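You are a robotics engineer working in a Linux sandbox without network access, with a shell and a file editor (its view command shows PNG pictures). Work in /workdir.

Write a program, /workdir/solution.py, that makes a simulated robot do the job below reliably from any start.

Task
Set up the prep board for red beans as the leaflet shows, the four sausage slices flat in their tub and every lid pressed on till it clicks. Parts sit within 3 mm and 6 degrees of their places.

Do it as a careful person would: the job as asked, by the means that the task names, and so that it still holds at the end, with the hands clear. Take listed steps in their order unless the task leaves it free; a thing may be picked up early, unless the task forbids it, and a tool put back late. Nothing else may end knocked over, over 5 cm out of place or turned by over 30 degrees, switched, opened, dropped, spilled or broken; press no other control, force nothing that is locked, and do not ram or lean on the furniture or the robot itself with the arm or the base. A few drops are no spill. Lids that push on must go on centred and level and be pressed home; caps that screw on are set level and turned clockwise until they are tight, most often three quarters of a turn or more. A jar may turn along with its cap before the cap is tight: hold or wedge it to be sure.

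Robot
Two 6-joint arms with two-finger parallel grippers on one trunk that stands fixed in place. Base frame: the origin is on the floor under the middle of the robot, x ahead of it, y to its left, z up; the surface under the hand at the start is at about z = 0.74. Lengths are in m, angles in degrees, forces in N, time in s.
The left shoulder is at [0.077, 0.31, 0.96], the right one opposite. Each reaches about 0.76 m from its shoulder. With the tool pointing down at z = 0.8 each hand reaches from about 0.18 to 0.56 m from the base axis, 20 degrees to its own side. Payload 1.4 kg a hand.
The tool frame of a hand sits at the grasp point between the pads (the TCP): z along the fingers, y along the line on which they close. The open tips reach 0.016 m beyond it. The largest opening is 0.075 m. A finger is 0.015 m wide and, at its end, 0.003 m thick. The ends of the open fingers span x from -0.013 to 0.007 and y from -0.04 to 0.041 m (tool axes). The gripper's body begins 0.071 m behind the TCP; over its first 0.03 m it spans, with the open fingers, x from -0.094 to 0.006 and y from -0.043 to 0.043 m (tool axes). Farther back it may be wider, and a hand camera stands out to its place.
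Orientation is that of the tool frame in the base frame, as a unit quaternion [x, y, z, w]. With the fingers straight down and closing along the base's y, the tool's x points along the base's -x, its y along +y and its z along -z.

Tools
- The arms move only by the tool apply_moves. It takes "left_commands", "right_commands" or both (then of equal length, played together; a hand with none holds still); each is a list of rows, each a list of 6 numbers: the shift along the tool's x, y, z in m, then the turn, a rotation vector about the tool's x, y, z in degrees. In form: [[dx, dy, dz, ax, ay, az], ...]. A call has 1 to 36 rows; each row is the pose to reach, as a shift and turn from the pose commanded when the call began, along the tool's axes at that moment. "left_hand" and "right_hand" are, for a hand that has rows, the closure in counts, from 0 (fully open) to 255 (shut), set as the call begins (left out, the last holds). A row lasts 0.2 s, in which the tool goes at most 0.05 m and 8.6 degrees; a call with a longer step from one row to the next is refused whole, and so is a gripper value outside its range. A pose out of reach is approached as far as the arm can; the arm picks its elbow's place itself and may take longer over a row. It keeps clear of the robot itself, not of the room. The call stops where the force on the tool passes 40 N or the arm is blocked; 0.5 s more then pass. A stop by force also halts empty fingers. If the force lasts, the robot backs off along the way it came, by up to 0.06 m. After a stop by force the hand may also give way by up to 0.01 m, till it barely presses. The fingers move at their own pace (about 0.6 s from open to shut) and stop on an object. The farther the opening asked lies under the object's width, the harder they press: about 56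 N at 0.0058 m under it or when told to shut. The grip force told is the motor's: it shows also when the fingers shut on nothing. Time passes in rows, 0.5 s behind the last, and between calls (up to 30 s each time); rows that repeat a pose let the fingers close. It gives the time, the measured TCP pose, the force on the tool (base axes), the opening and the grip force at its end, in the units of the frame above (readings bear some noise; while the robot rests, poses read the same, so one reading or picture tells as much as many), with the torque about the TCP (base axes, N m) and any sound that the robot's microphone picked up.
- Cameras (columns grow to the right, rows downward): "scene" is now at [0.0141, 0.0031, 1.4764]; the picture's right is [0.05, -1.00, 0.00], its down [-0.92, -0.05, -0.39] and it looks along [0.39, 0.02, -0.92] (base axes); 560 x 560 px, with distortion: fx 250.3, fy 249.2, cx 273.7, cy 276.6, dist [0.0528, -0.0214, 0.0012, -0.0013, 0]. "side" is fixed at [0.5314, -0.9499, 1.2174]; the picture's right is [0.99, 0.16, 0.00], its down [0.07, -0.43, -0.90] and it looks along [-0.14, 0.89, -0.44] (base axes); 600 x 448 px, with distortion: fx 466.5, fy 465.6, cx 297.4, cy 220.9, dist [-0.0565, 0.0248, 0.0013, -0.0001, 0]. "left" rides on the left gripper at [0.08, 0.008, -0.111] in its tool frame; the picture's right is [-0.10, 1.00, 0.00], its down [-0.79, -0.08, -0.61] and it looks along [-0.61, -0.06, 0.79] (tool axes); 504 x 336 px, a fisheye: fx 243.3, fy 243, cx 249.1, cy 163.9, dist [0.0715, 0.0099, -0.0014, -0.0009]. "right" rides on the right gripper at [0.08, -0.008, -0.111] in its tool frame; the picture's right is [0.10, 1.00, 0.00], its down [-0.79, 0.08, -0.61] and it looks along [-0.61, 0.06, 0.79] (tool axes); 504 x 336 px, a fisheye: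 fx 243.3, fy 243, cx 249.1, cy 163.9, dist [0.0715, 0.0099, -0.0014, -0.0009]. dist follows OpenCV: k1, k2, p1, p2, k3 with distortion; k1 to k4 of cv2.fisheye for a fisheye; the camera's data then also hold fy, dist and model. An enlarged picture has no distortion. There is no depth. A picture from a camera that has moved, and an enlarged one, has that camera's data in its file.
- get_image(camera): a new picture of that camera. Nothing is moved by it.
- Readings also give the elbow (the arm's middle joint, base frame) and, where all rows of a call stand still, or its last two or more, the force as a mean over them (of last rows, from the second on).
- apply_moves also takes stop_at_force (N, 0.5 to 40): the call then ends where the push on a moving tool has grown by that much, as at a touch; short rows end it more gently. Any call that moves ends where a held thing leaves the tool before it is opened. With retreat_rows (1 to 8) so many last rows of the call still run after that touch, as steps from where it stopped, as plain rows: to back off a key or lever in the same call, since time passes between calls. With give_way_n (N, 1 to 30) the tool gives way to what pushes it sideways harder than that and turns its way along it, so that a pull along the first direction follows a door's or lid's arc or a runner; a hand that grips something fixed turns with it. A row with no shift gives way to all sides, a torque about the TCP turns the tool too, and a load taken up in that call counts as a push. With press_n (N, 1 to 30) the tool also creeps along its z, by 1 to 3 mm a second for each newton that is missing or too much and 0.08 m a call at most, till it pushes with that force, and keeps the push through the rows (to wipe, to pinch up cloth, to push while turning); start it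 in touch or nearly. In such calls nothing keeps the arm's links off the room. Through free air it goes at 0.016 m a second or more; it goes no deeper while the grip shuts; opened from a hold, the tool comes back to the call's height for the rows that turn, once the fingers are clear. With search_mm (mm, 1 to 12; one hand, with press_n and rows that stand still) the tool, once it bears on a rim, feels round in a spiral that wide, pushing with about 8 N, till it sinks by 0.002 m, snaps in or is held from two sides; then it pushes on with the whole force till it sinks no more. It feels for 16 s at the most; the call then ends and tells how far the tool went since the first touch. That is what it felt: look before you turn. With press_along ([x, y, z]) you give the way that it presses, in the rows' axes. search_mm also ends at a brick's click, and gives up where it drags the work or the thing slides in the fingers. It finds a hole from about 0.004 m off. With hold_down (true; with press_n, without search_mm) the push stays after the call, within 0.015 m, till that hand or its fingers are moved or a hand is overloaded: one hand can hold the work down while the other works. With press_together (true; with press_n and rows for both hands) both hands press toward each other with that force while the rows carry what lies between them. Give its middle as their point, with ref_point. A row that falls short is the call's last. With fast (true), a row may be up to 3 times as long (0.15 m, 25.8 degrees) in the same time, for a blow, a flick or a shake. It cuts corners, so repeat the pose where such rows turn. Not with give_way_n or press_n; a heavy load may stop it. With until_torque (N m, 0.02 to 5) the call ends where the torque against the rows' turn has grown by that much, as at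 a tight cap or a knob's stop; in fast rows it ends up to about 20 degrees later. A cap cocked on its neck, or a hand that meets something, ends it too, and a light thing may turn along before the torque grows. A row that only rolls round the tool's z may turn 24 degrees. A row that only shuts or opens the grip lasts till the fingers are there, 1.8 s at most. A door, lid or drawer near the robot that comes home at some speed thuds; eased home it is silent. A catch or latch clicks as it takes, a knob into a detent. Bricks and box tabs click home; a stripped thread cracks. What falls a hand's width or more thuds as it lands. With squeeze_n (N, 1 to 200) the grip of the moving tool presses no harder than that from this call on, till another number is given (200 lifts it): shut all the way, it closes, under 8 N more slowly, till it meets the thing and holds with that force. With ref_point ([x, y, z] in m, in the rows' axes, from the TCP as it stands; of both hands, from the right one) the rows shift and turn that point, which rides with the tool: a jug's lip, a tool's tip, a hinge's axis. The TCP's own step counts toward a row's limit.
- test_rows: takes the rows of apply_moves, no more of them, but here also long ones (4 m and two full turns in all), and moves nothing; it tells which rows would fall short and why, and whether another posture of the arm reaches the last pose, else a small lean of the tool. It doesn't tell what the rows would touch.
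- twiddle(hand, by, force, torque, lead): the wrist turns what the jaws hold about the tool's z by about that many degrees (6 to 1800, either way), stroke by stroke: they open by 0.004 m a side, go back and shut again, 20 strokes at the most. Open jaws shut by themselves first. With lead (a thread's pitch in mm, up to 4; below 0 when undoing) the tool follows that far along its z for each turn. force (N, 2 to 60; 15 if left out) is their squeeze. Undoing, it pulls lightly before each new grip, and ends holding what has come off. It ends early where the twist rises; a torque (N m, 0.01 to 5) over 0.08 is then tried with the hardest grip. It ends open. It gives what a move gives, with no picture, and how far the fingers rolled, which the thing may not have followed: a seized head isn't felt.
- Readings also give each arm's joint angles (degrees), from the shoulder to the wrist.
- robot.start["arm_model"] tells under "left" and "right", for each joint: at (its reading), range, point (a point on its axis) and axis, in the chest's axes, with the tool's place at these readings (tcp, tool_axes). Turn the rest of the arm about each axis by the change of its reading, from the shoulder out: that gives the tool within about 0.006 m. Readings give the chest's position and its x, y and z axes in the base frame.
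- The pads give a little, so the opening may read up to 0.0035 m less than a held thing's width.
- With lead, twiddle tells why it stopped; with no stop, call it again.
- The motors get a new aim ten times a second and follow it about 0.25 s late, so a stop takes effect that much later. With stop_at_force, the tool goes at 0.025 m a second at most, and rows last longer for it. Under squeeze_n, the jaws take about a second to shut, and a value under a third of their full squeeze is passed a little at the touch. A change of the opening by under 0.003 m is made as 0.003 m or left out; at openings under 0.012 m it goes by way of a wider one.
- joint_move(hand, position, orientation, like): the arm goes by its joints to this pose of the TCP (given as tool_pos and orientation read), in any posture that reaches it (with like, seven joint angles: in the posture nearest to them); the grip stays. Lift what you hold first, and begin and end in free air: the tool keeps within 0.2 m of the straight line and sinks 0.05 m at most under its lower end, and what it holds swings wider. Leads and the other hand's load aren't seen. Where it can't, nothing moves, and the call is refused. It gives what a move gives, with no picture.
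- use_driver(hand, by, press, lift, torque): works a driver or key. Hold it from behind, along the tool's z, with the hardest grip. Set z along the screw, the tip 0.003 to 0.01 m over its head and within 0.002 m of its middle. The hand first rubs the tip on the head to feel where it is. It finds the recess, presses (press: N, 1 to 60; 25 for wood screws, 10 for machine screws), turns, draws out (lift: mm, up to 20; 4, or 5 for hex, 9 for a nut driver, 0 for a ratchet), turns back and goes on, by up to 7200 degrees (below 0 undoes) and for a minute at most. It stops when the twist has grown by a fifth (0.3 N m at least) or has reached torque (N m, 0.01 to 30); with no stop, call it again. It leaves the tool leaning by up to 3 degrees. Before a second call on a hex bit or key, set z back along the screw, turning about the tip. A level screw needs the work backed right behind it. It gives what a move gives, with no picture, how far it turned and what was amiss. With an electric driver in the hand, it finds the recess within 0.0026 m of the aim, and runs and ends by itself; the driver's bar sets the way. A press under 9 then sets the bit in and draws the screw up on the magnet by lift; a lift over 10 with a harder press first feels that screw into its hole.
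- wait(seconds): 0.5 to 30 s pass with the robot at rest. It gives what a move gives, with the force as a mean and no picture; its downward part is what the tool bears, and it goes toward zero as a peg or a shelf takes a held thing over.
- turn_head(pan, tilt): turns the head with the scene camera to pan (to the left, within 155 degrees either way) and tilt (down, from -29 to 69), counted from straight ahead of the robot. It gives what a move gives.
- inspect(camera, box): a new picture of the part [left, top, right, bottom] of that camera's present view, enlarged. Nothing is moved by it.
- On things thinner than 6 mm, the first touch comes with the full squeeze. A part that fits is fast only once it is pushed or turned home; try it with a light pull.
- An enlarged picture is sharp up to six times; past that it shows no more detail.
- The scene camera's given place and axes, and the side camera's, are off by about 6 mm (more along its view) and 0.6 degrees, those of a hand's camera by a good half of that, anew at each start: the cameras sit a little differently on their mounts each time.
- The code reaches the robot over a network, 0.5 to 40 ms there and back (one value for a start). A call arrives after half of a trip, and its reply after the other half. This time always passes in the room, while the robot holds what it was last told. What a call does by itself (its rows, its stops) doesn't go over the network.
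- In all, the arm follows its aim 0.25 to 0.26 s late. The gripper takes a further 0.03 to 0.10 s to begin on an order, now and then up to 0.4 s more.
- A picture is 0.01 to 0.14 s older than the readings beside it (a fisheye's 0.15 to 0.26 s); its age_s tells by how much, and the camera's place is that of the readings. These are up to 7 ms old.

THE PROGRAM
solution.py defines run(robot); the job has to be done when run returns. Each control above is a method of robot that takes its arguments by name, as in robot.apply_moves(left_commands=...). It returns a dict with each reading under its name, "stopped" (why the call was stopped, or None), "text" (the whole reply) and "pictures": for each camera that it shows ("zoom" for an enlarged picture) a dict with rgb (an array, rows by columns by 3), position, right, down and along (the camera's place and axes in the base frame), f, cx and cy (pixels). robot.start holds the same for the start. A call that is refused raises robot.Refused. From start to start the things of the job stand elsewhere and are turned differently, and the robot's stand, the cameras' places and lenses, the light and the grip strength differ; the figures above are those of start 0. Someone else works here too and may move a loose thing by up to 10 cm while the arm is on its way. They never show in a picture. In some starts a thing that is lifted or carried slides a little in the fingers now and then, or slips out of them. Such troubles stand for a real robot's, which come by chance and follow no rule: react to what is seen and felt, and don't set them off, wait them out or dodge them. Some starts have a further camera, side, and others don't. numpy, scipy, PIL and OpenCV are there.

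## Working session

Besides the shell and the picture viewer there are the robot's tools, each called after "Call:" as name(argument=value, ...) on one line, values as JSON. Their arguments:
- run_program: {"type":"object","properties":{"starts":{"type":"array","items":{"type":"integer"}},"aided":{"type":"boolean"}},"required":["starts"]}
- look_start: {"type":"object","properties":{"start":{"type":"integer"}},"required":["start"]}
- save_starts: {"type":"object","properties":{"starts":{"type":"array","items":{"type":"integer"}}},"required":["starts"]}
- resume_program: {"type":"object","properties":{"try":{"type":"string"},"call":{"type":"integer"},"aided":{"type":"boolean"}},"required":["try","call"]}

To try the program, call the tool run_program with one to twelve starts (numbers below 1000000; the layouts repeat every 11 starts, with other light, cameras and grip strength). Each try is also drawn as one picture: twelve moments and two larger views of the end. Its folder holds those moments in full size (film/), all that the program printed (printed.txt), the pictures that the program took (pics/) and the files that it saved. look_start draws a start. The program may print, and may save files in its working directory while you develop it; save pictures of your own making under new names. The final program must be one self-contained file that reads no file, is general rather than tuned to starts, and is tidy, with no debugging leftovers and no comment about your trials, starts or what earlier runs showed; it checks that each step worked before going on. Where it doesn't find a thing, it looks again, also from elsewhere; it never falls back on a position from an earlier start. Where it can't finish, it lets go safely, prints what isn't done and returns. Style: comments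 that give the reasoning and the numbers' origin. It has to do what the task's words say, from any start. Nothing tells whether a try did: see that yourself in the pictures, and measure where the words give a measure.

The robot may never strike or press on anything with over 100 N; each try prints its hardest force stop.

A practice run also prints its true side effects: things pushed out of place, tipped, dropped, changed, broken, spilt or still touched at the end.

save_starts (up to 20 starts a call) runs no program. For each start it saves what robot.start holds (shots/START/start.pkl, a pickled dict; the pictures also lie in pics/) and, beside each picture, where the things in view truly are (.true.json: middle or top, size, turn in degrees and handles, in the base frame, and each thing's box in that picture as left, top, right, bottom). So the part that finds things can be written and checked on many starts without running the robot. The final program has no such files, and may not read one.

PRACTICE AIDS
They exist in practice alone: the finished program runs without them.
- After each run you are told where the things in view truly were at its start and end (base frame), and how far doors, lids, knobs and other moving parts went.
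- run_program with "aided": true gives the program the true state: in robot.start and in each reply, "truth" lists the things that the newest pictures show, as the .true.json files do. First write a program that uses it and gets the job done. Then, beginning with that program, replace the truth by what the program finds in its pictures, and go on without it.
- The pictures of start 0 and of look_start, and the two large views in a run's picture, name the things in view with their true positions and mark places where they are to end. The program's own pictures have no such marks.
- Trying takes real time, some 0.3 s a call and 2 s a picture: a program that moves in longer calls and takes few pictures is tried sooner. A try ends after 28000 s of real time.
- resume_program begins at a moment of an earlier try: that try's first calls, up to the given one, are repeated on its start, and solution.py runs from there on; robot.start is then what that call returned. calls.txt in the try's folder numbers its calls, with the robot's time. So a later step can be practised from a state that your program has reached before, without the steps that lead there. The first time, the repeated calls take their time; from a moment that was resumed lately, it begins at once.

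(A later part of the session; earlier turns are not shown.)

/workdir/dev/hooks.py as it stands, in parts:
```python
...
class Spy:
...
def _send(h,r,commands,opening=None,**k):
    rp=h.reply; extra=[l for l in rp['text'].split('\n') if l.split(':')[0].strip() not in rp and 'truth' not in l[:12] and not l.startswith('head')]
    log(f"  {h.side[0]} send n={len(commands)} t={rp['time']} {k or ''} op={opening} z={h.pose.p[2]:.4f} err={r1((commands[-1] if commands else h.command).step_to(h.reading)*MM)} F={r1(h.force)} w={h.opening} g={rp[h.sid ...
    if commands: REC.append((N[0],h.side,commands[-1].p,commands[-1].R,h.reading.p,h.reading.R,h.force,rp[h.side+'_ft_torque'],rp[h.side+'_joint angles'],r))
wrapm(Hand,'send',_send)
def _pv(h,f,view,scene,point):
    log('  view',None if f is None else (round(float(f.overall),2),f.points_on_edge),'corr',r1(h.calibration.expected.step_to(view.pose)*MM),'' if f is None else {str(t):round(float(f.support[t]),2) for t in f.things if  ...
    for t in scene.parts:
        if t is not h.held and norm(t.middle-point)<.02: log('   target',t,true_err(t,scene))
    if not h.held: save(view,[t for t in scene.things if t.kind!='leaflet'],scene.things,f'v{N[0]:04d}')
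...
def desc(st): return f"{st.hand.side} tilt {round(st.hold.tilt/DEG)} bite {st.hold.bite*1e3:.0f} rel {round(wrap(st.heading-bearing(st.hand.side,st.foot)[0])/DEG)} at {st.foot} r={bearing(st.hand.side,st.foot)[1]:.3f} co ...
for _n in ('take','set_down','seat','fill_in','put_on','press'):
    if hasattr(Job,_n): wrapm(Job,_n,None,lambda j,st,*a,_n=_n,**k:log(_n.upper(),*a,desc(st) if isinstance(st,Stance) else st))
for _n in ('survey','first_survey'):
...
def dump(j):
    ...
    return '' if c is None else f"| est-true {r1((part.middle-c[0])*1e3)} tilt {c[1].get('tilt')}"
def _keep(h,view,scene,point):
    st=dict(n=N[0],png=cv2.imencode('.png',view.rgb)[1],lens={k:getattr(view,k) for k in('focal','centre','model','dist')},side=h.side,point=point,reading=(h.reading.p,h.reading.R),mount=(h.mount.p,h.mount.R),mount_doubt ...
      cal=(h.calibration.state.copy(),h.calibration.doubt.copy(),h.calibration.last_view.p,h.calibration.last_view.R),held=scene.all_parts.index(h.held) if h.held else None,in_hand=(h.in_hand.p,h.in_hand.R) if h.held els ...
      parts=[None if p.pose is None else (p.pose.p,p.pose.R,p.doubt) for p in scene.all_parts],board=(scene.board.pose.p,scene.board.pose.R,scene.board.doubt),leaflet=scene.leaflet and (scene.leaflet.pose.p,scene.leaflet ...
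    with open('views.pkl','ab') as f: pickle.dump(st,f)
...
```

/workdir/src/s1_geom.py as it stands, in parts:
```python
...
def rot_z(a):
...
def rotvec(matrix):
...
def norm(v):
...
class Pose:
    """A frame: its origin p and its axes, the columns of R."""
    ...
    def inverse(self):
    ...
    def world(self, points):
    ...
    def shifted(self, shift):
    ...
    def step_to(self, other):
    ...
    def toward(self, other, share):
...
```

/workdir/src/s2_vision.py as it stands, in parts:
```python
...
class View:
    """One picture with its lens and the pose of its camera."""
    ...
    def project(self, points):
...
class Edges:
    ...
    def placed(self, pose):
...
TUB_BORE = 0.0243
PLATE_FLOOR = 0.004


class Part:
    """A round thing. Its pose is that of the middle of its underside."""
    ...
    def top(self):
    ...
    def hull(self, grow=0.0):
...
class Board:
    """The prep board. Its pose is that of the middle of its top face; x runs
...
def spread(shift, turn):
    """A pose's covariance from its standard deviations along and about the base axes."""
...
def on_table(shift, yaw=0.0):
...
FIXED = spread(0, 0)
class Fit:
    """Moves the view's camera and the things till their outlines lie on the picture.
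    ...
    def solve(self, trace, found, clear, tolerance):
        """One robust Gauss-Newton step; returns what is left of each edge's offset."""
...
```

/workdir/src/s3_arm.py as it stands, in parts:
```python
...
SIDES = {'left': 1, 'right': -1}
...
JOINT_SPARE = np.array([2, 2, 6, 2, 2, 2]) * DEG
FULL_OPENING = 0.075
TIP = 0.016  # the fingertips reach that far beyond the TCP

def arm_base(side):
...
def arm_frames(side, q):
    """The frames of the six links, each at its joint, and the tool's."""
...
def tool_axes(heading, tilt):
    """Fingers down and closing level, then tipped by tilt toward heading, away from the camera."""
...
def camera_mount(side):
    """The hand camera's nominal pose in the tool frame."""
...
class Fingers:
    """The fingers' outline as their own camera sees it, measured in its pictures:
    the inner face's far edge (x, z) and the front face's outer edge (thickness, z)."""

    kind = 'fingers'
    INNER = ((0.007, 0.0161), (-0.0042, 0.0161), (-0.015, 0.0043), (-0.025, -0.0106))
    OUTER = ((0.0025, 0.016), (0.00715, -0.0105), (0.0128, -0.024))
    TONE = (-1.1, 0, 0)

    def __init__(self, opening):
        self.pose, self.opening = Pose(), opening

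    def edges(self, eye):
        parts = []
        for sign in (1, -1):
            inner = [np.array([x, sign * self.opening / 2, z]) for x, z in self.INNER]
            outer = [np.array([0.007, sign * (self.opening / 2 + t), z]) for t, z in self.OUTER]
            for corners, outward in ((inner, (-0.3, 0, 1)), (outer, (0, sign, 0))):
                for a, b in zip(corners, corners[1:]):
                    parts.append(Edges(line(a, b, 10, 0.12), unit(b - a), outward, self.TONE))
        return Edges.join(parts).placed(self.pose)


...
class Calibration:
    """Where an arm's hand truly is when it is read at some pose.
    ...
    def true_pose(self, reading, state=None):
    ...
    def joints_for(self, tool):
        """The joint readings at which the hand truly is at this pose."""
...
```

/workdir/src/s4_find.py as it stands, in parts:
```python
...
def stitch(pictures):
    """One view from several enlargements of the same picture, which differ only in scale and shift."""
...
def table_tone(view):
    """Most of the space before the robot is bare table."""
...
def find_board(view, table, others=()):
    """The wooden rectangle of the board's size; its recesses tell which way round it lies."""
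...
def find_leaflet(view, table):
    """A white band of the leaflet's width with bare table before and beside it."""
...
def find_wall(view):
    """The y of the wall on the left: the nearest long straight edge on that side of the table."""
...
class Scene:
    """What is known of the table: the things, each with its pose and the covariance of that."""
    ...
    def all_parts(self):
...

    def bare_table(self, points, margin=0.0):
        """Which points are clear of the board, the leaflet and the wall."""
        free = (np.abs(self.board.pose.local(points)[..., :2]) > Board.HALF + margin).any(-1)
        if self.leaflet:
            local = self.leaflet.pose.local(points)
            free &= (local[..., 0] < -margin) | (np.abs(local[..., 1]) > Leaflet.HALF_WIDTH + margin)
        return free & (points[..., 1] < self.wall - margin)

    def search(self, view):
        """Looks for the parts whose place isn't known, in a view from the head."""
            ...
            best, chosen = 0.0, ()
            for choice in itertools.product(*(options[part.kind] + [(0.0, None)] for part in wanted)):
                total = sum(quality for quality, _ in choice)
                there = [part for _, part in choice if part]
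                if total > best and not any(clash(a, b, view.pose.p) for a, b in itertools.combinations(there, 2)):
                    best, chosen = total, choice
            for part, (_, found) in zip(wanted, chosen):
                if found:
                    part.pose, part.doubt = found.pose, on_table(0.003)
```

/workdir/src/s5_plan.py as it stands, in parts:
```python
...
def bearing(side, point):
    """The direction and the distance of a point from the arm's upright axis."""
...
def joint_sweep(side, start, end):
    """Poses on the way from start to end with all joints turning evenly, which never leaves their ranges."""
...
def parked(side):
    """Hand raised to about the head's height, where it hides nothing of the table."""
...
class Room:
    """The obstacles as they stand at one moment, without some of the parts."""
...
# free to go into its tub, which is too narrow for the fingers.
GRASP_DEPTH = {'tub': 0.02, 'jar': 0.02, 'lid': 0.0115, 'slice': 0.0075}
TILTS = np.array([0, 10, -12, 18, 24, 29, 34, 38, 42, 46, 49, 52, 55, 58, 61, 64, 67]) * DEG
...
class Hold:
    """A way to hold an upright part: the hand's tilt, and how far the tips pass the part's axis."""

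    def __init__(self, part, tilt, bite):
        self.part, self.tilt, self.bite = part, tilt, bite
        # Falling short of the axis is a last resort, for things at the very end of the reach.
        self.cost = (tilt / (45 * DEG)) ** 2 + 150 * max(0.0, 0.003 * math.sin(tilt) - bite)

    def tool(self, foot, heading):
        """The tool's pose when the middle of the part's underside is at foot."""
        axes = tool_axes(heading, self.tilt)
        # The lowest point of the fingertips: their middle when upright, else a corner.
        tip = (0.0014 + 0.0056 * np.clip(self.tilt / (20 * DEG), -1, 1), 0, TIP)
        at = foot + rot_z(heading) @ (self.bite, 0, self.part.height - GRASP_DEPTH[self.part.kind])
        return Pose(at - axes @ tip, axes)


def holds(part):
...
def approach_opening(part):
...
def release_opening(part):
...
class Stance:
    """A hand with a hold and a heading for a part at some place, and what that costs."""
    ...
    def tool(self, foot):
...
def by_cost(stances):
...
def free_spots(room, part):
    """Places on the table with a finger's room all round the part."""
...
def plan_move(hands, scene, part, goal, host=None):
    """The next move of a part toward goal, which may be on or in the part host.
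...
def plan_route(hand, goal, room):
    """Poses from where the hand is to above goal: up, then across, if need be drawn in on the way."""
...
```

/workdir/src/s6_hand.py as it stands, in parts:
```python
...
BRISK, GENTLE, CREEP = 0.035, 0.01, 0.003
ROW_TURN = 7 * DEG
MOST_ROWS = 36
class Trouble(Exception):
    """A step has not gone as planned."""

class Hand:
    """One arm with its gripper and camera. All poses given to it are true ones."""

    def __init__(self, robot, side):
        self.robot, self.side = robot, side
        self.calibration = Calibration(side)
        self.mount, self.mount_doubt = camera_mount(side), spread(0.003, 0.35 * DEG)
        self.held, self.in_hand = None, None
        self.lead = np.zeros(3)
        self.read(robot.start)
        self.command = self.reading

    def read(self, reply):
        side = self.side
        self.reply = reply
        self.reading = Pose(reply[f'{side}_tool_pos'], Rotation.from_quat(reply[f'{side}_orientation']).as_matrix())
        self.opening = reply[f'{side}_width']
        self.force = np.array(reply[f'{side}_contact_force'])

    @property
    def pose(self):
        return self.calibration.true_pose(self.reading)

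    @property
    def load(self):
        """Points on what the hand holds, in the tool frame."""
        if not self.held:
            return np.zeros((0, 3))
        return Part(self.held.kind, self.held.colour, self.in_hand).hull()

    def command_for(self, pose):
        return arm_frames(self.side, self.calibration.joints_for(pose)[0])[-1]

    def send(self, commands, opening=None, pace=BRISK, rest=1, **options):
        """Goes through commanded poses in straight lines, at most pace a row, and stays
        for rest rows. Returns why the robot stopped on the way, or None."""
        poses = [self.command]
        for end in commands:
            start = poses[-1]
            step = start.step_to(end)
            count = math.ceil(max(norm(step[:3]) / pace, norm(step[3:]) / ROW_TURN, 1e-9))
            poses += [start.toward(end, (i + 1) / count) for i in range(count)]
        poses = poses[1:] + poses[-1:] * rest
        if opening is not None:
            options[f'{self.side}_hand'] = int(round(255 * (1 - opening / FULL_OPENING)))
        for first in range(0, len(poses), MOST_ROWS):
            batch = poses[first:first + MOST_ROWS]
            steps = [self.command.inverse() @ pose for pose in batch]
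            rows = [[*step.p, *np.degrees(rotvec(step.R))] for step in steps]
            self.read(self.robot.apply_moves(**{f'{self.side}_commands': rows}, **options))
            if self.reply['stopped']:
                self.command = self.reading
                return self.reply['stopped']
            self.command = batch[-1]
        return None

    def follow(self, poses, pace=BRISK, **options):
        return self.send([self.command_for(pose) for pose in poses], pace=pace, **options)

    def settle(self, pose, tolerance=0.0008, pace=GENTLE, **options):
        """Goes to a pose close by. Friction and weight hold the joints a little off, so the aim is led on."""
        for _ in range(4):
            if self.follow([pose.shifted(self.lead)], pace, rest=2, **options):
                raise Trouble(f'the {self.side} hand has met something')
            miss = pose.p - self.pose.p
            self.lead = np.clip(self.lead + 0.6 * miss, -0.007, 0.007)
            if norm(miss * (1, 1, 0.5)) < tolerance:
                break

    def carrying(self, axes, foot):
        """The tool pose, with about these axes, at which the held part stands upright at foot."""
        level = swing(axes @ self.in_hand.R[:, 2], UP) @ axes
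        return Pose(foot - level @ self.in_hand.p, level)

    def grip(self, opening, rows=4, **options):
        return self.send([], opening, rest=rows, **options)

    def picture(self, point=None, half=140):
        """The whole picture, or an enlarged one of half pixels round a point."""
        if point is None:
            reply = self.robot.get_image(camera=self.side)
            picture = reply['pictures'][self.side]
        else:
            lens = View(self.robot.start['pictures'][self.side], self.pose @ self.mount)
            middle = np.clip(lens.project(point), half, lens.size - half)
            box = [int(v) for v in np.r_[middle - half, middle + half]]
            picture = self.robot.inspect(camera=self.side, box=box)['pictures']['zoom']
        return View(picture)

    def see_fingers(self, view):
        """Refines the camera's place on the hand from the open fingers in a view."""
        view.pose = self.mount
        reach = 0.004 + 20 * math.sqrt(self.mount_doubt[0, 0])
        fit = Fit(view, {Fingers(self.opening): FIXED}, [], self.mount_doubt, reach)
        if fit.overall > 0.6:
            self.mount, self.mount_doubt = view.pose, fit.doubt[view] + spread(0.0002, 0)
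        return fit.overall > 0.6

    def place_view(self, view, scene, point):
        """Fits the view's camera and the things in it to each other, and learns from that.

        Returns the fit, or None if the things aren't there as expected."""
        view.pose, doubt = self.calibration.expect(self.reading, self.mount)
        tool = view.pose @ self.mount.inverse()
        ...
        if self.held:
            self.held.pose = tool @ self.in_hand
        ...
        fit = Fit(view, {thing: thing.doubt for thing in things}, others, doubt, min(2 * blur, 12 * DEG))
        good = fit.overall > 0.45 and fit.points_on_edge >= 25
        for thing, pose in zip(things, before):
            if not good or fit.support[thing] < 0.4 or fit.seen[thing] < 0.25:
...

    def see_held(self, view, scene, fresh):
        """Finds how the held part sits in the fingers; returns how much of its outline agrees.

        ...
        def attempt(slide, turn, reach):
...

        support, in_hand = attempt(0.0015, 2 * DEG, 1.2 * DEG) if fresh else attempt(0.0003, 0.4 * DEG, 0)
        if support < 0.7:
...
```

```bash
cd /workdir; python3 - <<'E'
p='src/s6_hand.py'; s=open(p).read()
old=s[s.index("class Hand:"):s.index("    def carrying(")]
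new='''class Hand:
    """One arm with its gripper and camera. All poses given to it are true ones."""

    def __init__(self, robot, side):
        self.robot, self.side = robot, side
        self.calibration = Calibration(side)
        self.mount, self.mount_doubt = camera_mount(side), spread(0.003, 0.35 * DEG)
        self.held, self.in_hand = None, None
        self.clicks = 0
        self.read(robot.start)
        self.command = self.reading

    def read(self, reply):
        side = self.side
        self.reply = reply
        self.reading = Pose(reply[f'{side}_tool_pos'], Rotation.from_quat(reply[f'{side}_orientation']).as_matrix())
        self.opening = reply[f'{side}_width']
        self.force = np.array(reply.get(f'{side}_mean force', reply[f'{side}_contact_force']))
        self.clicks += 'click' in str(reply.get('heard', ''))

    @property
    def pose(self):
        return self.calibration.true_pose(self.reading)

    @property
    def load(self):
        """Points on what the hand holds, in the tool frame."""
        if not self.held:
            return np.zeros((0, 3))
        return Part(self.held.kind, self.held.colour, self.in_hand).hull()

    @property
    def business_end(self):
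        """The held part's foot, or else the fingertips, in the tool frame."""
        return self.in_hand.p if self.held else np.array([0, 0, TIP])

    def command_for(self, pose):
        return arm_frames(self.side, self.calibration.joints_for(pose)[0])[-1]

    def send(self, commands, opening=None, pace=BRISK, rest=2, **options):
        """Goes through commanded poses in straight lines, at most pace a row, and stays
        for rest rows. Returns why the robot stopped on the way, or None."""
        poses = [self.command]
        for end in commands:
            start = poses[-1]
            step = start.step_to(end)
            count = math.ceil(max(norm(step[:3]) / pace, norm(step[3:]) / ROW_TURN, 1e-9))
            poses += [start.toward(end, (i + 1) / count) for i in range(count)]
        poses = poses[1:] + poses[-1:] * rest
        if opening is not None:
            options[f'{self.side}_hand'] = int(round(255 * (1 - opening / FULL_OPENING)))
        for first in range(0, len(poses), MOST_ROWS):
            batch = poses[first:first + MOST_ROWS]
            steps = [self.command.inverse() @ pose for pose in batch]
            rows = [[*step.p, *np.degrees(rotvec(step.R))] for step in steps]
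            self.read(self.robot.apply_moves(**{f'{self.side}_commands': rows}, **options))
            if self.reply['stopped']:
                # The robot's command is then on the rows' line, as far along as the tool got.
                way = [a.toward(b, share) for a, b in zip([self.command] + batch, batch) for share in np.linspace(0, 1, 21)]
                self.command = min(way, key=lambda pose: norm(pose.step_to(self.reading) * (1, 1, 1, 0.1, 0.1, 0.1)))
                return self.reply['stopped']
            self.command = batch[-1]
        return None

    def follow(self, poses, pace=BRISK, **options):
        return self.send([self.command_for(pose) for pose in poses], pace=pace, **options)

    def settle(self, pose, tolerance, pace=GENTLE, **options):
        """Goes to a pose close by, through free air. Returns why it was stopped, or None.

        Friction and weight hold the arm a little off its command. Rows count from that
        command, so shifting it on record leads all later ones on. A part of the miss
        will do; with all of it, the sticking joints would hunt."""
        for _ in range(4):
            stopped = self.follow([pose], pace, **options)
            if stopped:
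                return stopped
            miss = pose.world(self.business_end) - self.pose.world(self.business_end)
            self.command = self.command.shifted(-0.6 * np.clip(miss, -0.005, 0.005))
            if norm(miss * (1, 1, 0.5)) < tolerance:
                break
        return None

    def press(self, touch, most):
        """Pushes straight down ever harder from the pose touch, till a click is heard or the force is most.

        The joints yield, the wrist's above all, so that a deeper aim alone would also push
        sideways. Each joint is aimed off by just what it will yield to the wanted force."""
        q = self.calibration.joints_for(touch)[0]
        frames = arm_frames(self.side, q)
        tip = frames[-1].world(self.business_end)
        levers = np.array([np.cross(frame.R[:, axis], tip - frame.p) for frame, axis in zip(frames, JOINT_AXES)])
        free, clicks = self.force, self.clicks
        aimed, felt, way = np.zeros(3), np.zeros(3), [arm_frames(self.side, q)[-1]]
        for _ in range(14):
            aimed += np.r_[np.clip(-0.5 * felt[:2], -2, 2), min(5.0, most + 1 - felt[2])]
            way.append(arm_frames(self.side, q - levers @ aimed / JOINT_STIFFNESS)[-1])
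            stopped = self.send(way[-1:], pace=0.005, rest=3)
            felt = self.force - free
            slid = norm(self.pose.world(self.business_end) - touch.world(self.business_end)) > 0.018
            if stopped or slid or self.clicks > clicks or max(felt[2], self.force[2] - 3) > most:
                break
        self.send(way[::-1])

'''
s=s.replace(old,new)
s=s.replace('''        good = fit.overall > 0.45 and fit.points_on_edge >= 25
''','''        shift = self.calibration.expected.step_to(view.pose)
        plausible = shift @ np.linalg.solve(doubt, shift) < boldness ** 2
        good = fit.overall > 0.45 and fit.points_on_edge >= 25 and plausible
''')
s=s.replace("def place_view(self, view, scene, point):","def place_view(self, view, scene, point, boldness):")
s=s.replace('''        Returns the fit, or None if the things aren't there as expected."""''','''        Returns the fit, or None if the things aren't there as expected, or would put
        the camera over boldness standard deviations from where it should be."""''')
s=s.replace("attempt(0.0015, 2 * DEG, 1.2 * DEG) if fresh","attempt(0.0012, 0.8 * DEG, 1.2 * DEG) if fresh")
open(p,'w').write(s)

p='src/s3_arm.py'; s=open(p).read()
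s=s.replace('''FULL_OPENING = 0.075
''','''JOINT_AXES = (2, 1, 1, 1, 0, 2)
# N m per rad, from how far each joint yielded while the tool pressed on something.
JOINT_STIFFNESS = np.array([400, 400, 350, 22, 18, 10])
FULL_OPENING = 0.075
''')
open(p,'w').write(s)

p='src/s5_plan.py'; s=open(p).read()
s=s.replace("'lid': 0.0115,","'lid': 0.01,")
s=s.replace('''    def __init__(self, part, tilt, bite):
        self.part, self.tilt, self.bite = part, tilt, bite
''','''    def __init__(self, part, tilt, bite, depth=None):
        self.part, self.tilt, self.bite = part, tilt, bite
        self.depth = GRASP_DEPTH[part.kind] if depth is None else depth
''')
s=s.replace("self.part.height - GRASP_DEPTH[self.part.kind])","self.part.height - self.depth)")
open(p,'w').write(s)

p='src/s4_find.py'; s=open(p).read()
s=s.replace("part.pose, part.doubt = found.pose, on_table(0.003)","""# The head camera's errors bend the map, the more the farther from the board.
                    part.pose = found.pose
                    part.doubt = on_table(0.002 + 0.008 * norm(found.pose.p - self.board.pose.p))""")
s=s.replace('''    def bare_table(self''','''    def host(self, part):
        """The tub that a part belongs in or on, if any."""
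        if part.kind == 'lid':
            return self.tubs[self.lids.index(part)]
        return self.tubs[-1] if part.kind == 'slice' else None

    def goal(self, part):
        """Where the part's foot is when the fingers let go of it for good."""
        host = self.host(part)
        return host.top - LID_RESTING * UP * (part.kind == 'lid') if host else self.board.seat(part)

    def bare_table(self''')
open(p,'w').write(s)
p='src/s2_vision.py'; s=open(p).read()
s=s.replace("PLATE_FLOOR = 0.004\n","PLATE_FLOOR = 0.004\n# How far a lid reaches down over its tub's rim, lying loose and pressed home.\nLID_RESTING, LID_HOME = 0.0055, 0.008\n")
open(p,'w').write(s)
E
cat > src/s7_job.py <<'E'
# ---------------------------------------------------------------------------
# The job
# ---------------------------------------------------------------------------

# Soft food dents from 7 N on; the plastic parts weigh under 1 N.
SQUEEZE = {'tub': 15, 'jar': 15, 'lid': 15, 'slice': 4}
# Push fits take up to about 25 N; the robot stops by itself at 40 N.
LID_FORCE = 32
MOST_FAILURES = 5


class Job:

    def __init__(self, robot):
        self.robot = robot
        self.scene = Scene()
        self.hands = [Hand(robot, side) for side in SIDES]
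        self.out = None  # the hand that is over the table
        self.hold = None  # how it holds what it holds
        self.placed, self.clicked = [], []
        self.failures = dict.fromkeys(self.scene.all_parts, 0)

    # --- Getting about -----------------------------------------------------

    def move(self, hand, stopped):
        if stopped:
            raise Trouble(f'the {hand.side} hand was stopped: {stopped}')

    def travel(self, hand, goal, opening=None):
        """Brings a hand above goal, the other one out of its way first."""
        if self.out not in (None, hand):
            self.park()
        self.out = hand
        route = plan_route(hand, goal, Room(self.scene, [hand.held]))
        if not route:
            raise Trouble(f'the {hand.side} hand has no free way to {goal.p.round(3)}')
        here = hand.pose
        if route[0].p[2] > here.p[2] + 0.002:
            # Slowly out of the narrow first, and the fingers move only once they are clear.
            rise = [here.shifted(UP * min(h, route[0].p[2] - here.p[2])) for h in (0.004, 0.01, 0.02, 0.04, 1)]
            self.move(hand, hand.follow(rise, rest=0))
        # A picture is up to 0.26 s old, so the soft wrist has to be at rest well before it.
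        self.move(hand, hand.follow(route[1:], rest=5, opening=opening))

    def park(self):
        if self.out:
            self.travel(self.out, parked(self.out.side))
            self.out = None

    # --- Looking -----------------------------------------------------------

    def head_view(self):
        robot = self.robot
        whole = View(robot.get_image(camera='scene')['pictures']['scene'])
        pictures = []
        for y in (0.41, 0, -0.41):
            corners = whole.project(np.array([(x, y + dy, z) for x, z in ((0.22, TABLE_Z), (0.83, 0.8))
                                              for dy in (-0.27, 0.27)]))
            box = [int(v) for v in np.r_[corners.min(0), corners.max(0)]]
            pictures.append(robot.inspect(camera='scene', box=box)['pictures']['zoom'])
        return whole, stitch(pictures)

    def first_survey(self):
        scene = self.scene
        for hand in self.hands:
            hand.send(joint_sweep(hand.side, hand.reading, parked(hand.side)), FULL_OPENING)
        self.robot.turn_head(pan=0, tilt=58)
        self.robot.wait(seconds=0.5)
        whole, view = self.head_view()
        table = table_tone(view)
        scene.board, scene.leaflet, scene.wall = find_board(view, table), find_leaflet(view, table), find_wall(whole)
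        scene.search(view)

    def survey(self):
        self.park()
        scene = self.scene
        _, view = self.head_view()
        for part in scene.parts:
            if part in self.placed:
                continue
            before = part.pose
            fit = Fit(view, {part: on_table(0.006)}, scene.things, reach=0.8 * DEG)
            part.pose = before if fit.support[part] > 0.4 and norm(part.pose.p - before.p) < 0.01 else None
        scene.search(view)

    def calibrate(self, hand):
        mirror = SIDES[hand.side]
        for azimuth, distance, z, turn, tilt in ((-35, 0.40, 0.93, 0, 15), (-30, 0.42, 0.90, 40, 10), (-15, 0.48, 0.90, -25, 35)):
            point = arm_base(hand.side) * (1, 1, 0) + rot_z(azimuth * mirror * DEG) @ (distance, 0, z)
            self.travel(hand, Pose(point, tool_axes((azimuth + turn) * mirror * DEG, tilt * DEG)))
            hand.see_fingers(hand.picture(hand.pose.p, 100))
            hand.place_view(hand.picture(), self.scene, np.r_[point[:2], TABLE_Z], 8)

    def look(self, hand, target, half=140, fresh=False):
        """Takes a picture round the target, which has to be there, and learns from it."""
        point = target.middle if target.kind != 'board' else self.scene.goal(hand.held)
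        for boldness in (5, 10):
            view = hand.picture(point, half) if half else hand.picture()
            fit = hand.place_view(view, self.scene, point, boldness)
            if hand.held and hand.see_held(view, self.scene, fresh) < 0.2:
                raise Trouble(f'the {hand.held} is not seen in the fingers')
            if fit and fit.support[target] > 0.3:
                return fit
            hand.send([])
        raise Trouble(f'the {target} is not where it was')

    # --- Handling ----------------------------------------------------------

    def hover(self, stance, part, height):
        """Brings the empty hand to this height over its pose at the part, which pictures refine."""
        hand = stance.hand
        for half in (0, 140, 140, 140):
            self.look(hand, part, half)
            pose = stance.tool(part.pose.p).shifted(UP * height)
            if half and norm(pose.p - hand.pose.p) < 0.005:
                break
            self.move(hand, hand.settle(pose, 0.003, rest=3))
        return stance.tool(part.pose.p)

    def take(self, stance, part):
        hand, opening, depth = stance.hand, approach_opening(part), stance.hold.depth
        self.travel(hand, stance.tool(part.pose.p), opening)
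        grasp = self.hover(stance, part, depth + 0.012)
        self.move(hand, hand.settle(grasp.shifted(UP * (depth + 0.004)), 0.0015))
        hand.settle(grasp, 0.001, 0.005, stop_at_force=8)
        if hand.pose.p[2] > grasp.p[2] + 0.004:
            raise Trouble(f'the fingers did not get down round the {part}')
        hand.grip(0, 7, squeeze_n=SQUEEZE[part.kind])
        if abs(hand.opening - 2 * part.radius) > 0.005:
            hand.grip(opening)
            raise Trouble(f'the fingers did not close on the {part}')
        hand.held, hand.in_hand, self.hold = part, hand.pose.inverse() @ part.pose, stance.hold
        hand.in_hand.p[1] = 0

    def line_up(self, stance, target, aim, height):
        """Brings the held part level to this height over aim(), which pictures of the target refine.

        Returns the tool's pose with the part at the aim."""
        hand, part = stance.hand, stance.hand.held
        axes = stance.tool(aim()).R
        self.travel(hand, hand.carrying(axes, aim()))
        self.look(hand, target, 0, fresh=True)
        for _ in range(3):
            self.move(hand, hand.settle(hand.carrying(axes, aim() + UP * (height + 0.006)), 0.003, rest=3))
            self.look(hand, target)
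            if norm((part.pose.p - aim())[:2]) < 0.004 and part.pose.lean < 2.5 * DEG:
                break
        self.move(hand, hand.settle(hand.carrying(axes, aim() + UP * height), 0.0008, CREEP))
        return hand.carrying(axes, aim())

    def lower(self, hand, pose, force):
        """Lowers the held part till it stands; returns how far above pose that is."""
        hand.follow([pose.shifted(-0.0015 * UP)], CREEP, stop_at_force=force)
        return hand.pose.world(hand.business_end)[2] - pose.world(hand.business_end)[2]

    def let_go(self, hand, opening):
        part = hand.held
        hand.grip(opening)
        part.pose = Pose((hand.pose @ hand.in_hand).p)
        hand.held = None

    def set_down(self, stance):
        hand, part = stance.hand, stance.hand.held
        axes = stance.tool(stance.foot).R
        self.travel(hand, hand.carrying(axes, stance.foot))
        view = hand.picture()
        hand.place_view(view, self.scene, stance.foot, 5)
        hand.see_held(view, self.scene, True)
        down = hand.carrying(axes, stance.foot)
        self.move(hand, hand.settle(down.shifted(UP * 0.012), 0.002))
        self.lower(hand, down, 5)
        self.let_go(hand, approach_opening(part))
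        part.pose.p[2], part.doubt = TABLE_Z, on_table(0.003)

    def seat(self, stance):
        hand, part, board = stance.hand, stance.hand.held, self.scene.board
        for _ in range(3):
            down = self.line_up(stance, board, lambda: board.seat(part), Board.DEPTH + 0.004)
            if self.lower(hand, down, 8) < Board.DEPTH / 2:
                self.let_go(hand, release_opening(part))
                part.pose, part.doubt = Pose(board.seat(part)), spread((0.0008, 0.0008, 0.0003), (DEG, DEG, 0))
                return
        raise Trouble(f'the {part} does not go into its recess')

    def fill_in(self, stance):
        hand, part = stance.hand, stance.hand.held
        tub = self.scene.host(part)
        down = self.line_up(stance, tub, lambda: tub.top, 0.005)
        # Opened inside the tub's mouth, the fingertips would take hold of it.
        tips = down.world([(x, y, TIP) for x in (-0.0045, 0.007) for y in (-0.02, 0.02)])[:, 2].min()
        self.move(hand, hand.settle(down.shifted(UP * (tub.top[2] + 0.0045 - tips)), 0.0008, CREEP))
        self.let_go(hand, release_opening(part))
        if hand.opening < release_opening(part) - 0.002:
            hand.grip(hand.opening - 0.006)
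        part.pose, part.doubt = Pose(tub.pose.p + UP * 0.003), FIXED

    def put_on(self, stance):
        hand, lid = stance.hand, stance.hand.held
        tub, clicks = self.scene.host(lid), hand.clicks
        down = self.line_up(stance, tub, lambda: self.scene.goal(lid), LID_RESTING + 0.004)
        self.lower(hand, down, 6)
        self.let_go(hand, release_opening(lid))
        lid.pose, lid.doubt = Pose(self.scene.goal(lid)), spread(0.001, (DEG, DEG, 0))
        if hand.clicks > clicks:
            self.clicked.append(lid)

    def press_home(self, lid):
        scene = self.scene
        room = Room(scene, [lid, scene.host(lid)] + scene.slices)
        options = by_cost(Stance(hand, Hold(lid, tilt, 0.0, 0.0), lid.pose.p, room, 0.0)
                          for hand in self.hands for tilt in TILTS if tilt > 0)
        if not options:
            raise Trouble(f'no hand gets at the {lid} to press it')
        stance = min(options, key=lambda option: option.cost + 0.3 * (option.hand is not self.out))
        hand = stance.hand
        self.travel(hand, stance.tool(lid.pose.p), FULL_OPENING)
        self.look(hand, lid)
        touch, clicks = stance.tool(lid.pose.p), hand.clicks
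        self.move(hand, hand.settle(touch.shifted(UP * 0.007), 0.0015, opening=0, squeeze_n=15))
        hand.press(touch.shifted(UP * 0.002), LID_FORCE)
        if hand.clicks == clicks:
            raise Trouble(f'the {lid} has not clicked')
        self.clicked.append(lid)
        lid.pose = Pose(scene.host(lid).top - LID_HOME * UP)

    # --- The order of things -----------------------------------------------

    def is_done(self, part):
        return part in (self.clicked if part.kind == 'lid' else self.placed)

    def next_move(self, parts):
        """The first of the parts for which there is a move, and that move."""
        scene = self.scene
        for part in parts:
            if part.pose is not None:
                move = plan_move(self.hands, scene, part, scene.goal(part), scene.host(part))
                if move:
                    return part, move
        return parts[0], None

    def stage(self, parts):
        scene = self.scene
        finish = {'tub': self.seat, 'jar': self.seat, 'slice': self.fill_in, 'lid': self.put_on}
        while True:
            todo = [part for part in parts if not self.is_done(part) and self.failures[part] < MOST_FAILURES
                    and scene.host(part) in self.placed + [None]]
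            if not todo:
                return
            # The hand reaches over the nearer places, so the farthest is filled first.
            todo.sort(key=lambda part: -min(bearing(side, scene.goal(part))[1] for side in SIDES))
            part = next((part for part in todo if part in self.placed), None)
            try:
                if part:
                    self.press_home(part)
                    continue
                part, move = self.next_move(todo)
                if not move:
                    raise Trouble(f'there is no way to bring the {part} to its place')
                pick, put = move
                self.take(pick, part)
                if norm(put.foot - scene.goal(part)) < 0.01:
                    finish[part.kind](put)
                    self.placed.append(part)
                else:
                    self.set_down(put)
            except Trouble as trouble:
                print(f'Trouble: {trouble}.')
                self.failures[part] += 1
                self.free_hand()
                self.survey()

    def free_hand(self):
        """Sets down on a free place whatever the hand still holds."""
        hand = self.out
        if not hand or not hand.held:
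            return
        part = hand.held
        hand.send([])
        if hand.opening < 2 * part.radius - 0.008:
            hand.held, part.pose = None, None
            return
        room = Room(self.scene, [part])
        spots = free_spots(room, part)
        for spot in spots[np.argsort(norm(spots - hand.pose.p))]:
            stance = Stance(hand, self.hold, spot, room, approach_opening(part))
            if stance.cost < self.hold.cost + 1:
                return self.set_down(stance)

    def work(self):
        scene = self.scene
        self.first_survey()
        for hand in self.hands[::-1]:
            self.calibrate(hand)
        for parts in (scene.tubs, scene.slices, scene.lids, scene.jars):
            self.stage(parts)
        self.park()
        for part in scene.all_parts[1:]:
            if not self.is_done(part):
                print(f'Not done: the {part}.')
E
cd dev; python3 - <<'E'
p='hooks.py'; s=open(p).read()
s=s.replace("def _pv(h,f,view,scene,point):","def _pv(h,f,view,scene,point,bold):").replace("def _keep(h,view,scene,point):","def _keep(h,view,scene,point,bold):")
s=s.replace("'put_on','press')","'put_on','press_home')")
s=s.replace("desc(st) if isinstance(st,Stance) else st","desc(st) if isinstance(st,Stance) else st")
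s+='''
def _lg(j,r,hand,opening): pass
def run(robot):
    j=Job(Spy(robot))
    try: j.work()
    finally: dump(j)
'''
s=s.replace("rp=h.reply; extra=[l for l in rp['text'].split('\\n') if l.split(':')[0].strip() not in rp and 'truth' not in l[:12] and not l.startswith('head')]","rp=h.reply; extra=[l for l in rp['text'].split('\\n') if l.split(':')[0].strip() not in rp and 'truth' not in l[:12] and not l.startswith(('head','stopped'))]")
open(p,'w').write(s)
E
./mk.sh ../src/s*.py hooks.py; python3 -c "import ast;ast.parse(open('/workdir/solution.py').read())"
```

```text
(no output)
```

Call:
run_program(starts=[7,3], aided=true)

```text
start 7: the program ran to its end; ended at 1484 s after 919 calls; force stops 0; side effects: none; picture: runs/015_start7/film.png
truly, at the start (base frame, m): prep board middle [0.438, 0.044, 0.751], turned -172.0 degrees; celery tub middle [0.696, 0.233, 0.77], turned -139.0 degrees; pepper tub middle [0.4, 0.33, 0.77], turned 59.0 degrees; onion tub middle [0.563, -0.146, 0.77], turned 4.0 degrees; sausage tub middle [0.634, 0.423, 0.77], turned -8.0 degrees; cajun seasoning jar middle [0.382, 0.194, 0.768], turned 164.0 degrees; black pepper jar middle [0.615, 0.208, 0.768], turned 22.0 degrees; bouillon jar middle [0.565, 0.351, 0.768], turned 18.0 degrees; thyme jar middle [0.531, 0.21, 0.768], turned -24.0 degrees; thick sausage slice middle [0.523, -0.488, 0.746], turned 78.0 degrees; thick sausage slice middle [0.29, -0.276, 0.746], turned -121.0 degrees; thick sausage slice middle [0.442, -0.305, 0.75], turned -135.0 degrees; thick sausage slice middle [0.431, -0.125, 0.746], turned 170.0 degrees; tub lid middle [0.644, -0.267, 0.747], turned -14.0 degrees; tub lid middle [0.751, -0.373, 0.747], turned -35.0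 degrees; tub lid middle [0.387, -0.481, 0.747], turned 43.0 degrees
truly, at the end (base frame, m): prep board middle [0.438, 0.044, 0.751], turned -172.0 degrees; celery tub middle [0.564, 0.018, 0.778], turned -151.0 degrees; pepper tub middle [0.483, 0.008, 0.778], turned -93.0 degrees; onion tub middle [0.403, -0.003, 0.778], turned 19.0 degrees; sausage tub middle [0.325, -0.014, 0.778], turned -33.0 degrees; cajun seasoning jar middle [0.551, 0.095, 0.776], turned -171.0 degrees; black pepper jar middle [0.473, 0.086, 0.776], turned -47.0 degrees; bouillon jar middle [0.393, 0.075, 0.776], turned 107.0 degrees; thyme jar middle [0.323, 0.143, 0.768], turned -118.0 degrees; thick sausage slice middle [0.325, -0.014, 0.758], turned 139.0 degrees; thick sausage slice middle [0.326, -0.014, 0.796], turned -158.0 degrees; thick sausage slice middle [0.323, -0.015, 0.783], turned -115.0 degrees; thick sausage slice middle [0.325, -0.012, 0.771], turned -172.0 degrees; tub lid middle [0.564, 0.018, 0.807], turned 8.0 degrees; tub lid middle [0.483, 0.008, 0.807], turned 18.0 degrees; tub lid middle [0.403, -0.003, 0.807], turned 93.0 degrees
Trouble: the red tub is not where it was.
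Trouble: the yellow lid has not clicked.
Trouble: the yellow lid has not clicked.
Trouble: the yellow lid has not clicked.
Trouble: the yellow lid has not clicked.
Trouble: the yellow lid has not clicked.
Trouble: the green lid has not clicked.
Trouble: the green lid has not clicked.
Trouble: the green lid has not clicked.
Trouble: the green lid has not clicked.
Trouble: the green lid has not clicked.
Trouble: the white lid has not clicked.
Trouble: the white lid has not clicked.
Trouble: the white lid has not clicked.
Trouble: the white lid has not clicked.
Trouble: the white lid has not clicked.
Trouble: the red lid has not clicked.
Trouble: the red lid has not clicked.
Trouble: the red lid has not clicked.
Trouble: the red lid has not clicked.
Trouble: the red lid has not clicked.
Trouble: the brown jar is not seen in the fingers.
Trouble: the brown jar is not seen in the fingers.
Trouble: the brown jar is not seen in the fingers.
Trouble: the brown jar is not seen in the fingers.
Trouble: the brown jar does not go into its recess.
Not done: the brown jar.
Not done: the yellow lid.
Not done: the green lid.
Not done: the white lid.
Not done: the red lid.

start 3: the program ran to its end; ended at 1257 s after 779 calls; force stops 1, the hardest at 40 N; side effects: none; picture: runs/015_start3/film.png
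truly, at the start (base frame, m): prep board middle [0.449, -0.002, 0.751], turned 6.0 degrees; celery tub middle [0.694, 0.233, 0.77], turned 101.0 degrees; pepper tub middle [0.363, 0.323, 0.77], turned 133.0 degrees; onion tub middle [0.664, 0.383, 0.77], turned 155.0 degrees; sausage tub middle [0.462, 0.158, 0.77], turned -29.0 degrees; cajun seasoning jar middle [0.511, 0.308, 0.768], turned 41.0 degrees; black pepper jar middle [0.692, 0.145, 0.768], turned -93.0 degrees; bouillon jar middle [0.459, 0.495, 0.768], turned -171.0 degrees; thyme jar middle [0.364, 0.194, 0.768], turned 41.0 degrees; thick sausage slice middle [0.553, -0.261, 0.75], turned -85.0 degrees; thick sausage slice middle [0.585, -0.352, 0.746], turned -8.0 degrees; thick sausage slice middle [0.39, -0.283, 0.746], turned -80.0 degrees; thick sausage slice middle [0.673, -0.024, 0.746], turned -40.0 degrees; tub lid middle [0.674, -0.238, 0.747], turned 115.0 degrees; tub lid middle [0.751, -0.393, 0.747], turned 78.0 degrees; tub lid middle [0.444, -0.392, 0.747], turned 35.0 degrees
truly, at the end (base frame, m): prep board middle [0.449, -0.002, 0.751], turned 6.0 degrees; celery tub middle [0.326, 0.028, 0.778], turned 62.0 degrees; pepper tub middle [0.406, 0.035, 0.778], turned 141.0 degrees; onion tub middle [0.486, 0.043, 0.778], turned 125.0 degrees; sausage tub middle [0.565, 0.051, 0.778], turned -37.0 degrees; cajun seasoning jar middle [0.333, -0.05, 0.776], turned -13.0 degrees; black pepper jar middle [0.413, -0.042, 0.776], turned -154.0 degrees; bouillon jar middle [0.492, -0.033, 0.776], turned 124.0 degrees; thyme jar middle [0.572, -0.025, 0.776], turned 21.0 degrees; thick sausage slice middle [0.566, 0.051, 0.783], turned -47.0 degrees; thick sausage slice middle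 [0.568, 0.051, 0.796], turned 42.0 degrees; thick sausage slice middle [0.569, 0.051, 0.771], turned -77.0 degrees; thick sausage slice middle [0.567, 0.051, 0.758], turned -40.0 degrees; tub lid middle [0.326, 0.028, 0.807], turned 153.0 degrees; tub lid middle [0.406, 0.035, 0.807], turned 109.0 degrees; tub lid middle [0.486, 0.043, 0.807], turned 57.0 degrees
Trouble: the red lid has not clicked.
Trouble: the red lid has not clicked.
Trouble: the red lid has not clicked.
Trouble: the red lid has not clicked.
Trouble: the red lid has not clicked.
Trouble: the white lid has not clicked.
Trouble: the white lid has not clicked.
Trouble: the white lid has not clicked.
Trouble: the white lid has not clicked.
Trouble: the white lid has not clicked.
Trouble: the green lid has not clicked.
Trouble: the green lid has not clicked.
Trouble: the green lid has not clicked.
Trouble: the green lid has not clicked.
Trouble: the green lid has not clicked.
Trouble: the yellow lid has not clicked.
Trouble: the yellow lid has not clicked.
Trouble: the yellow lid has not clicked.
Trouble: the yellow lid has not clicked.
Trouble: the yellow lid has not clicked.
Not done: the yellow lid.
Not done: the green lid.
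Not done: the white lid.
Not done: the red lid.
```

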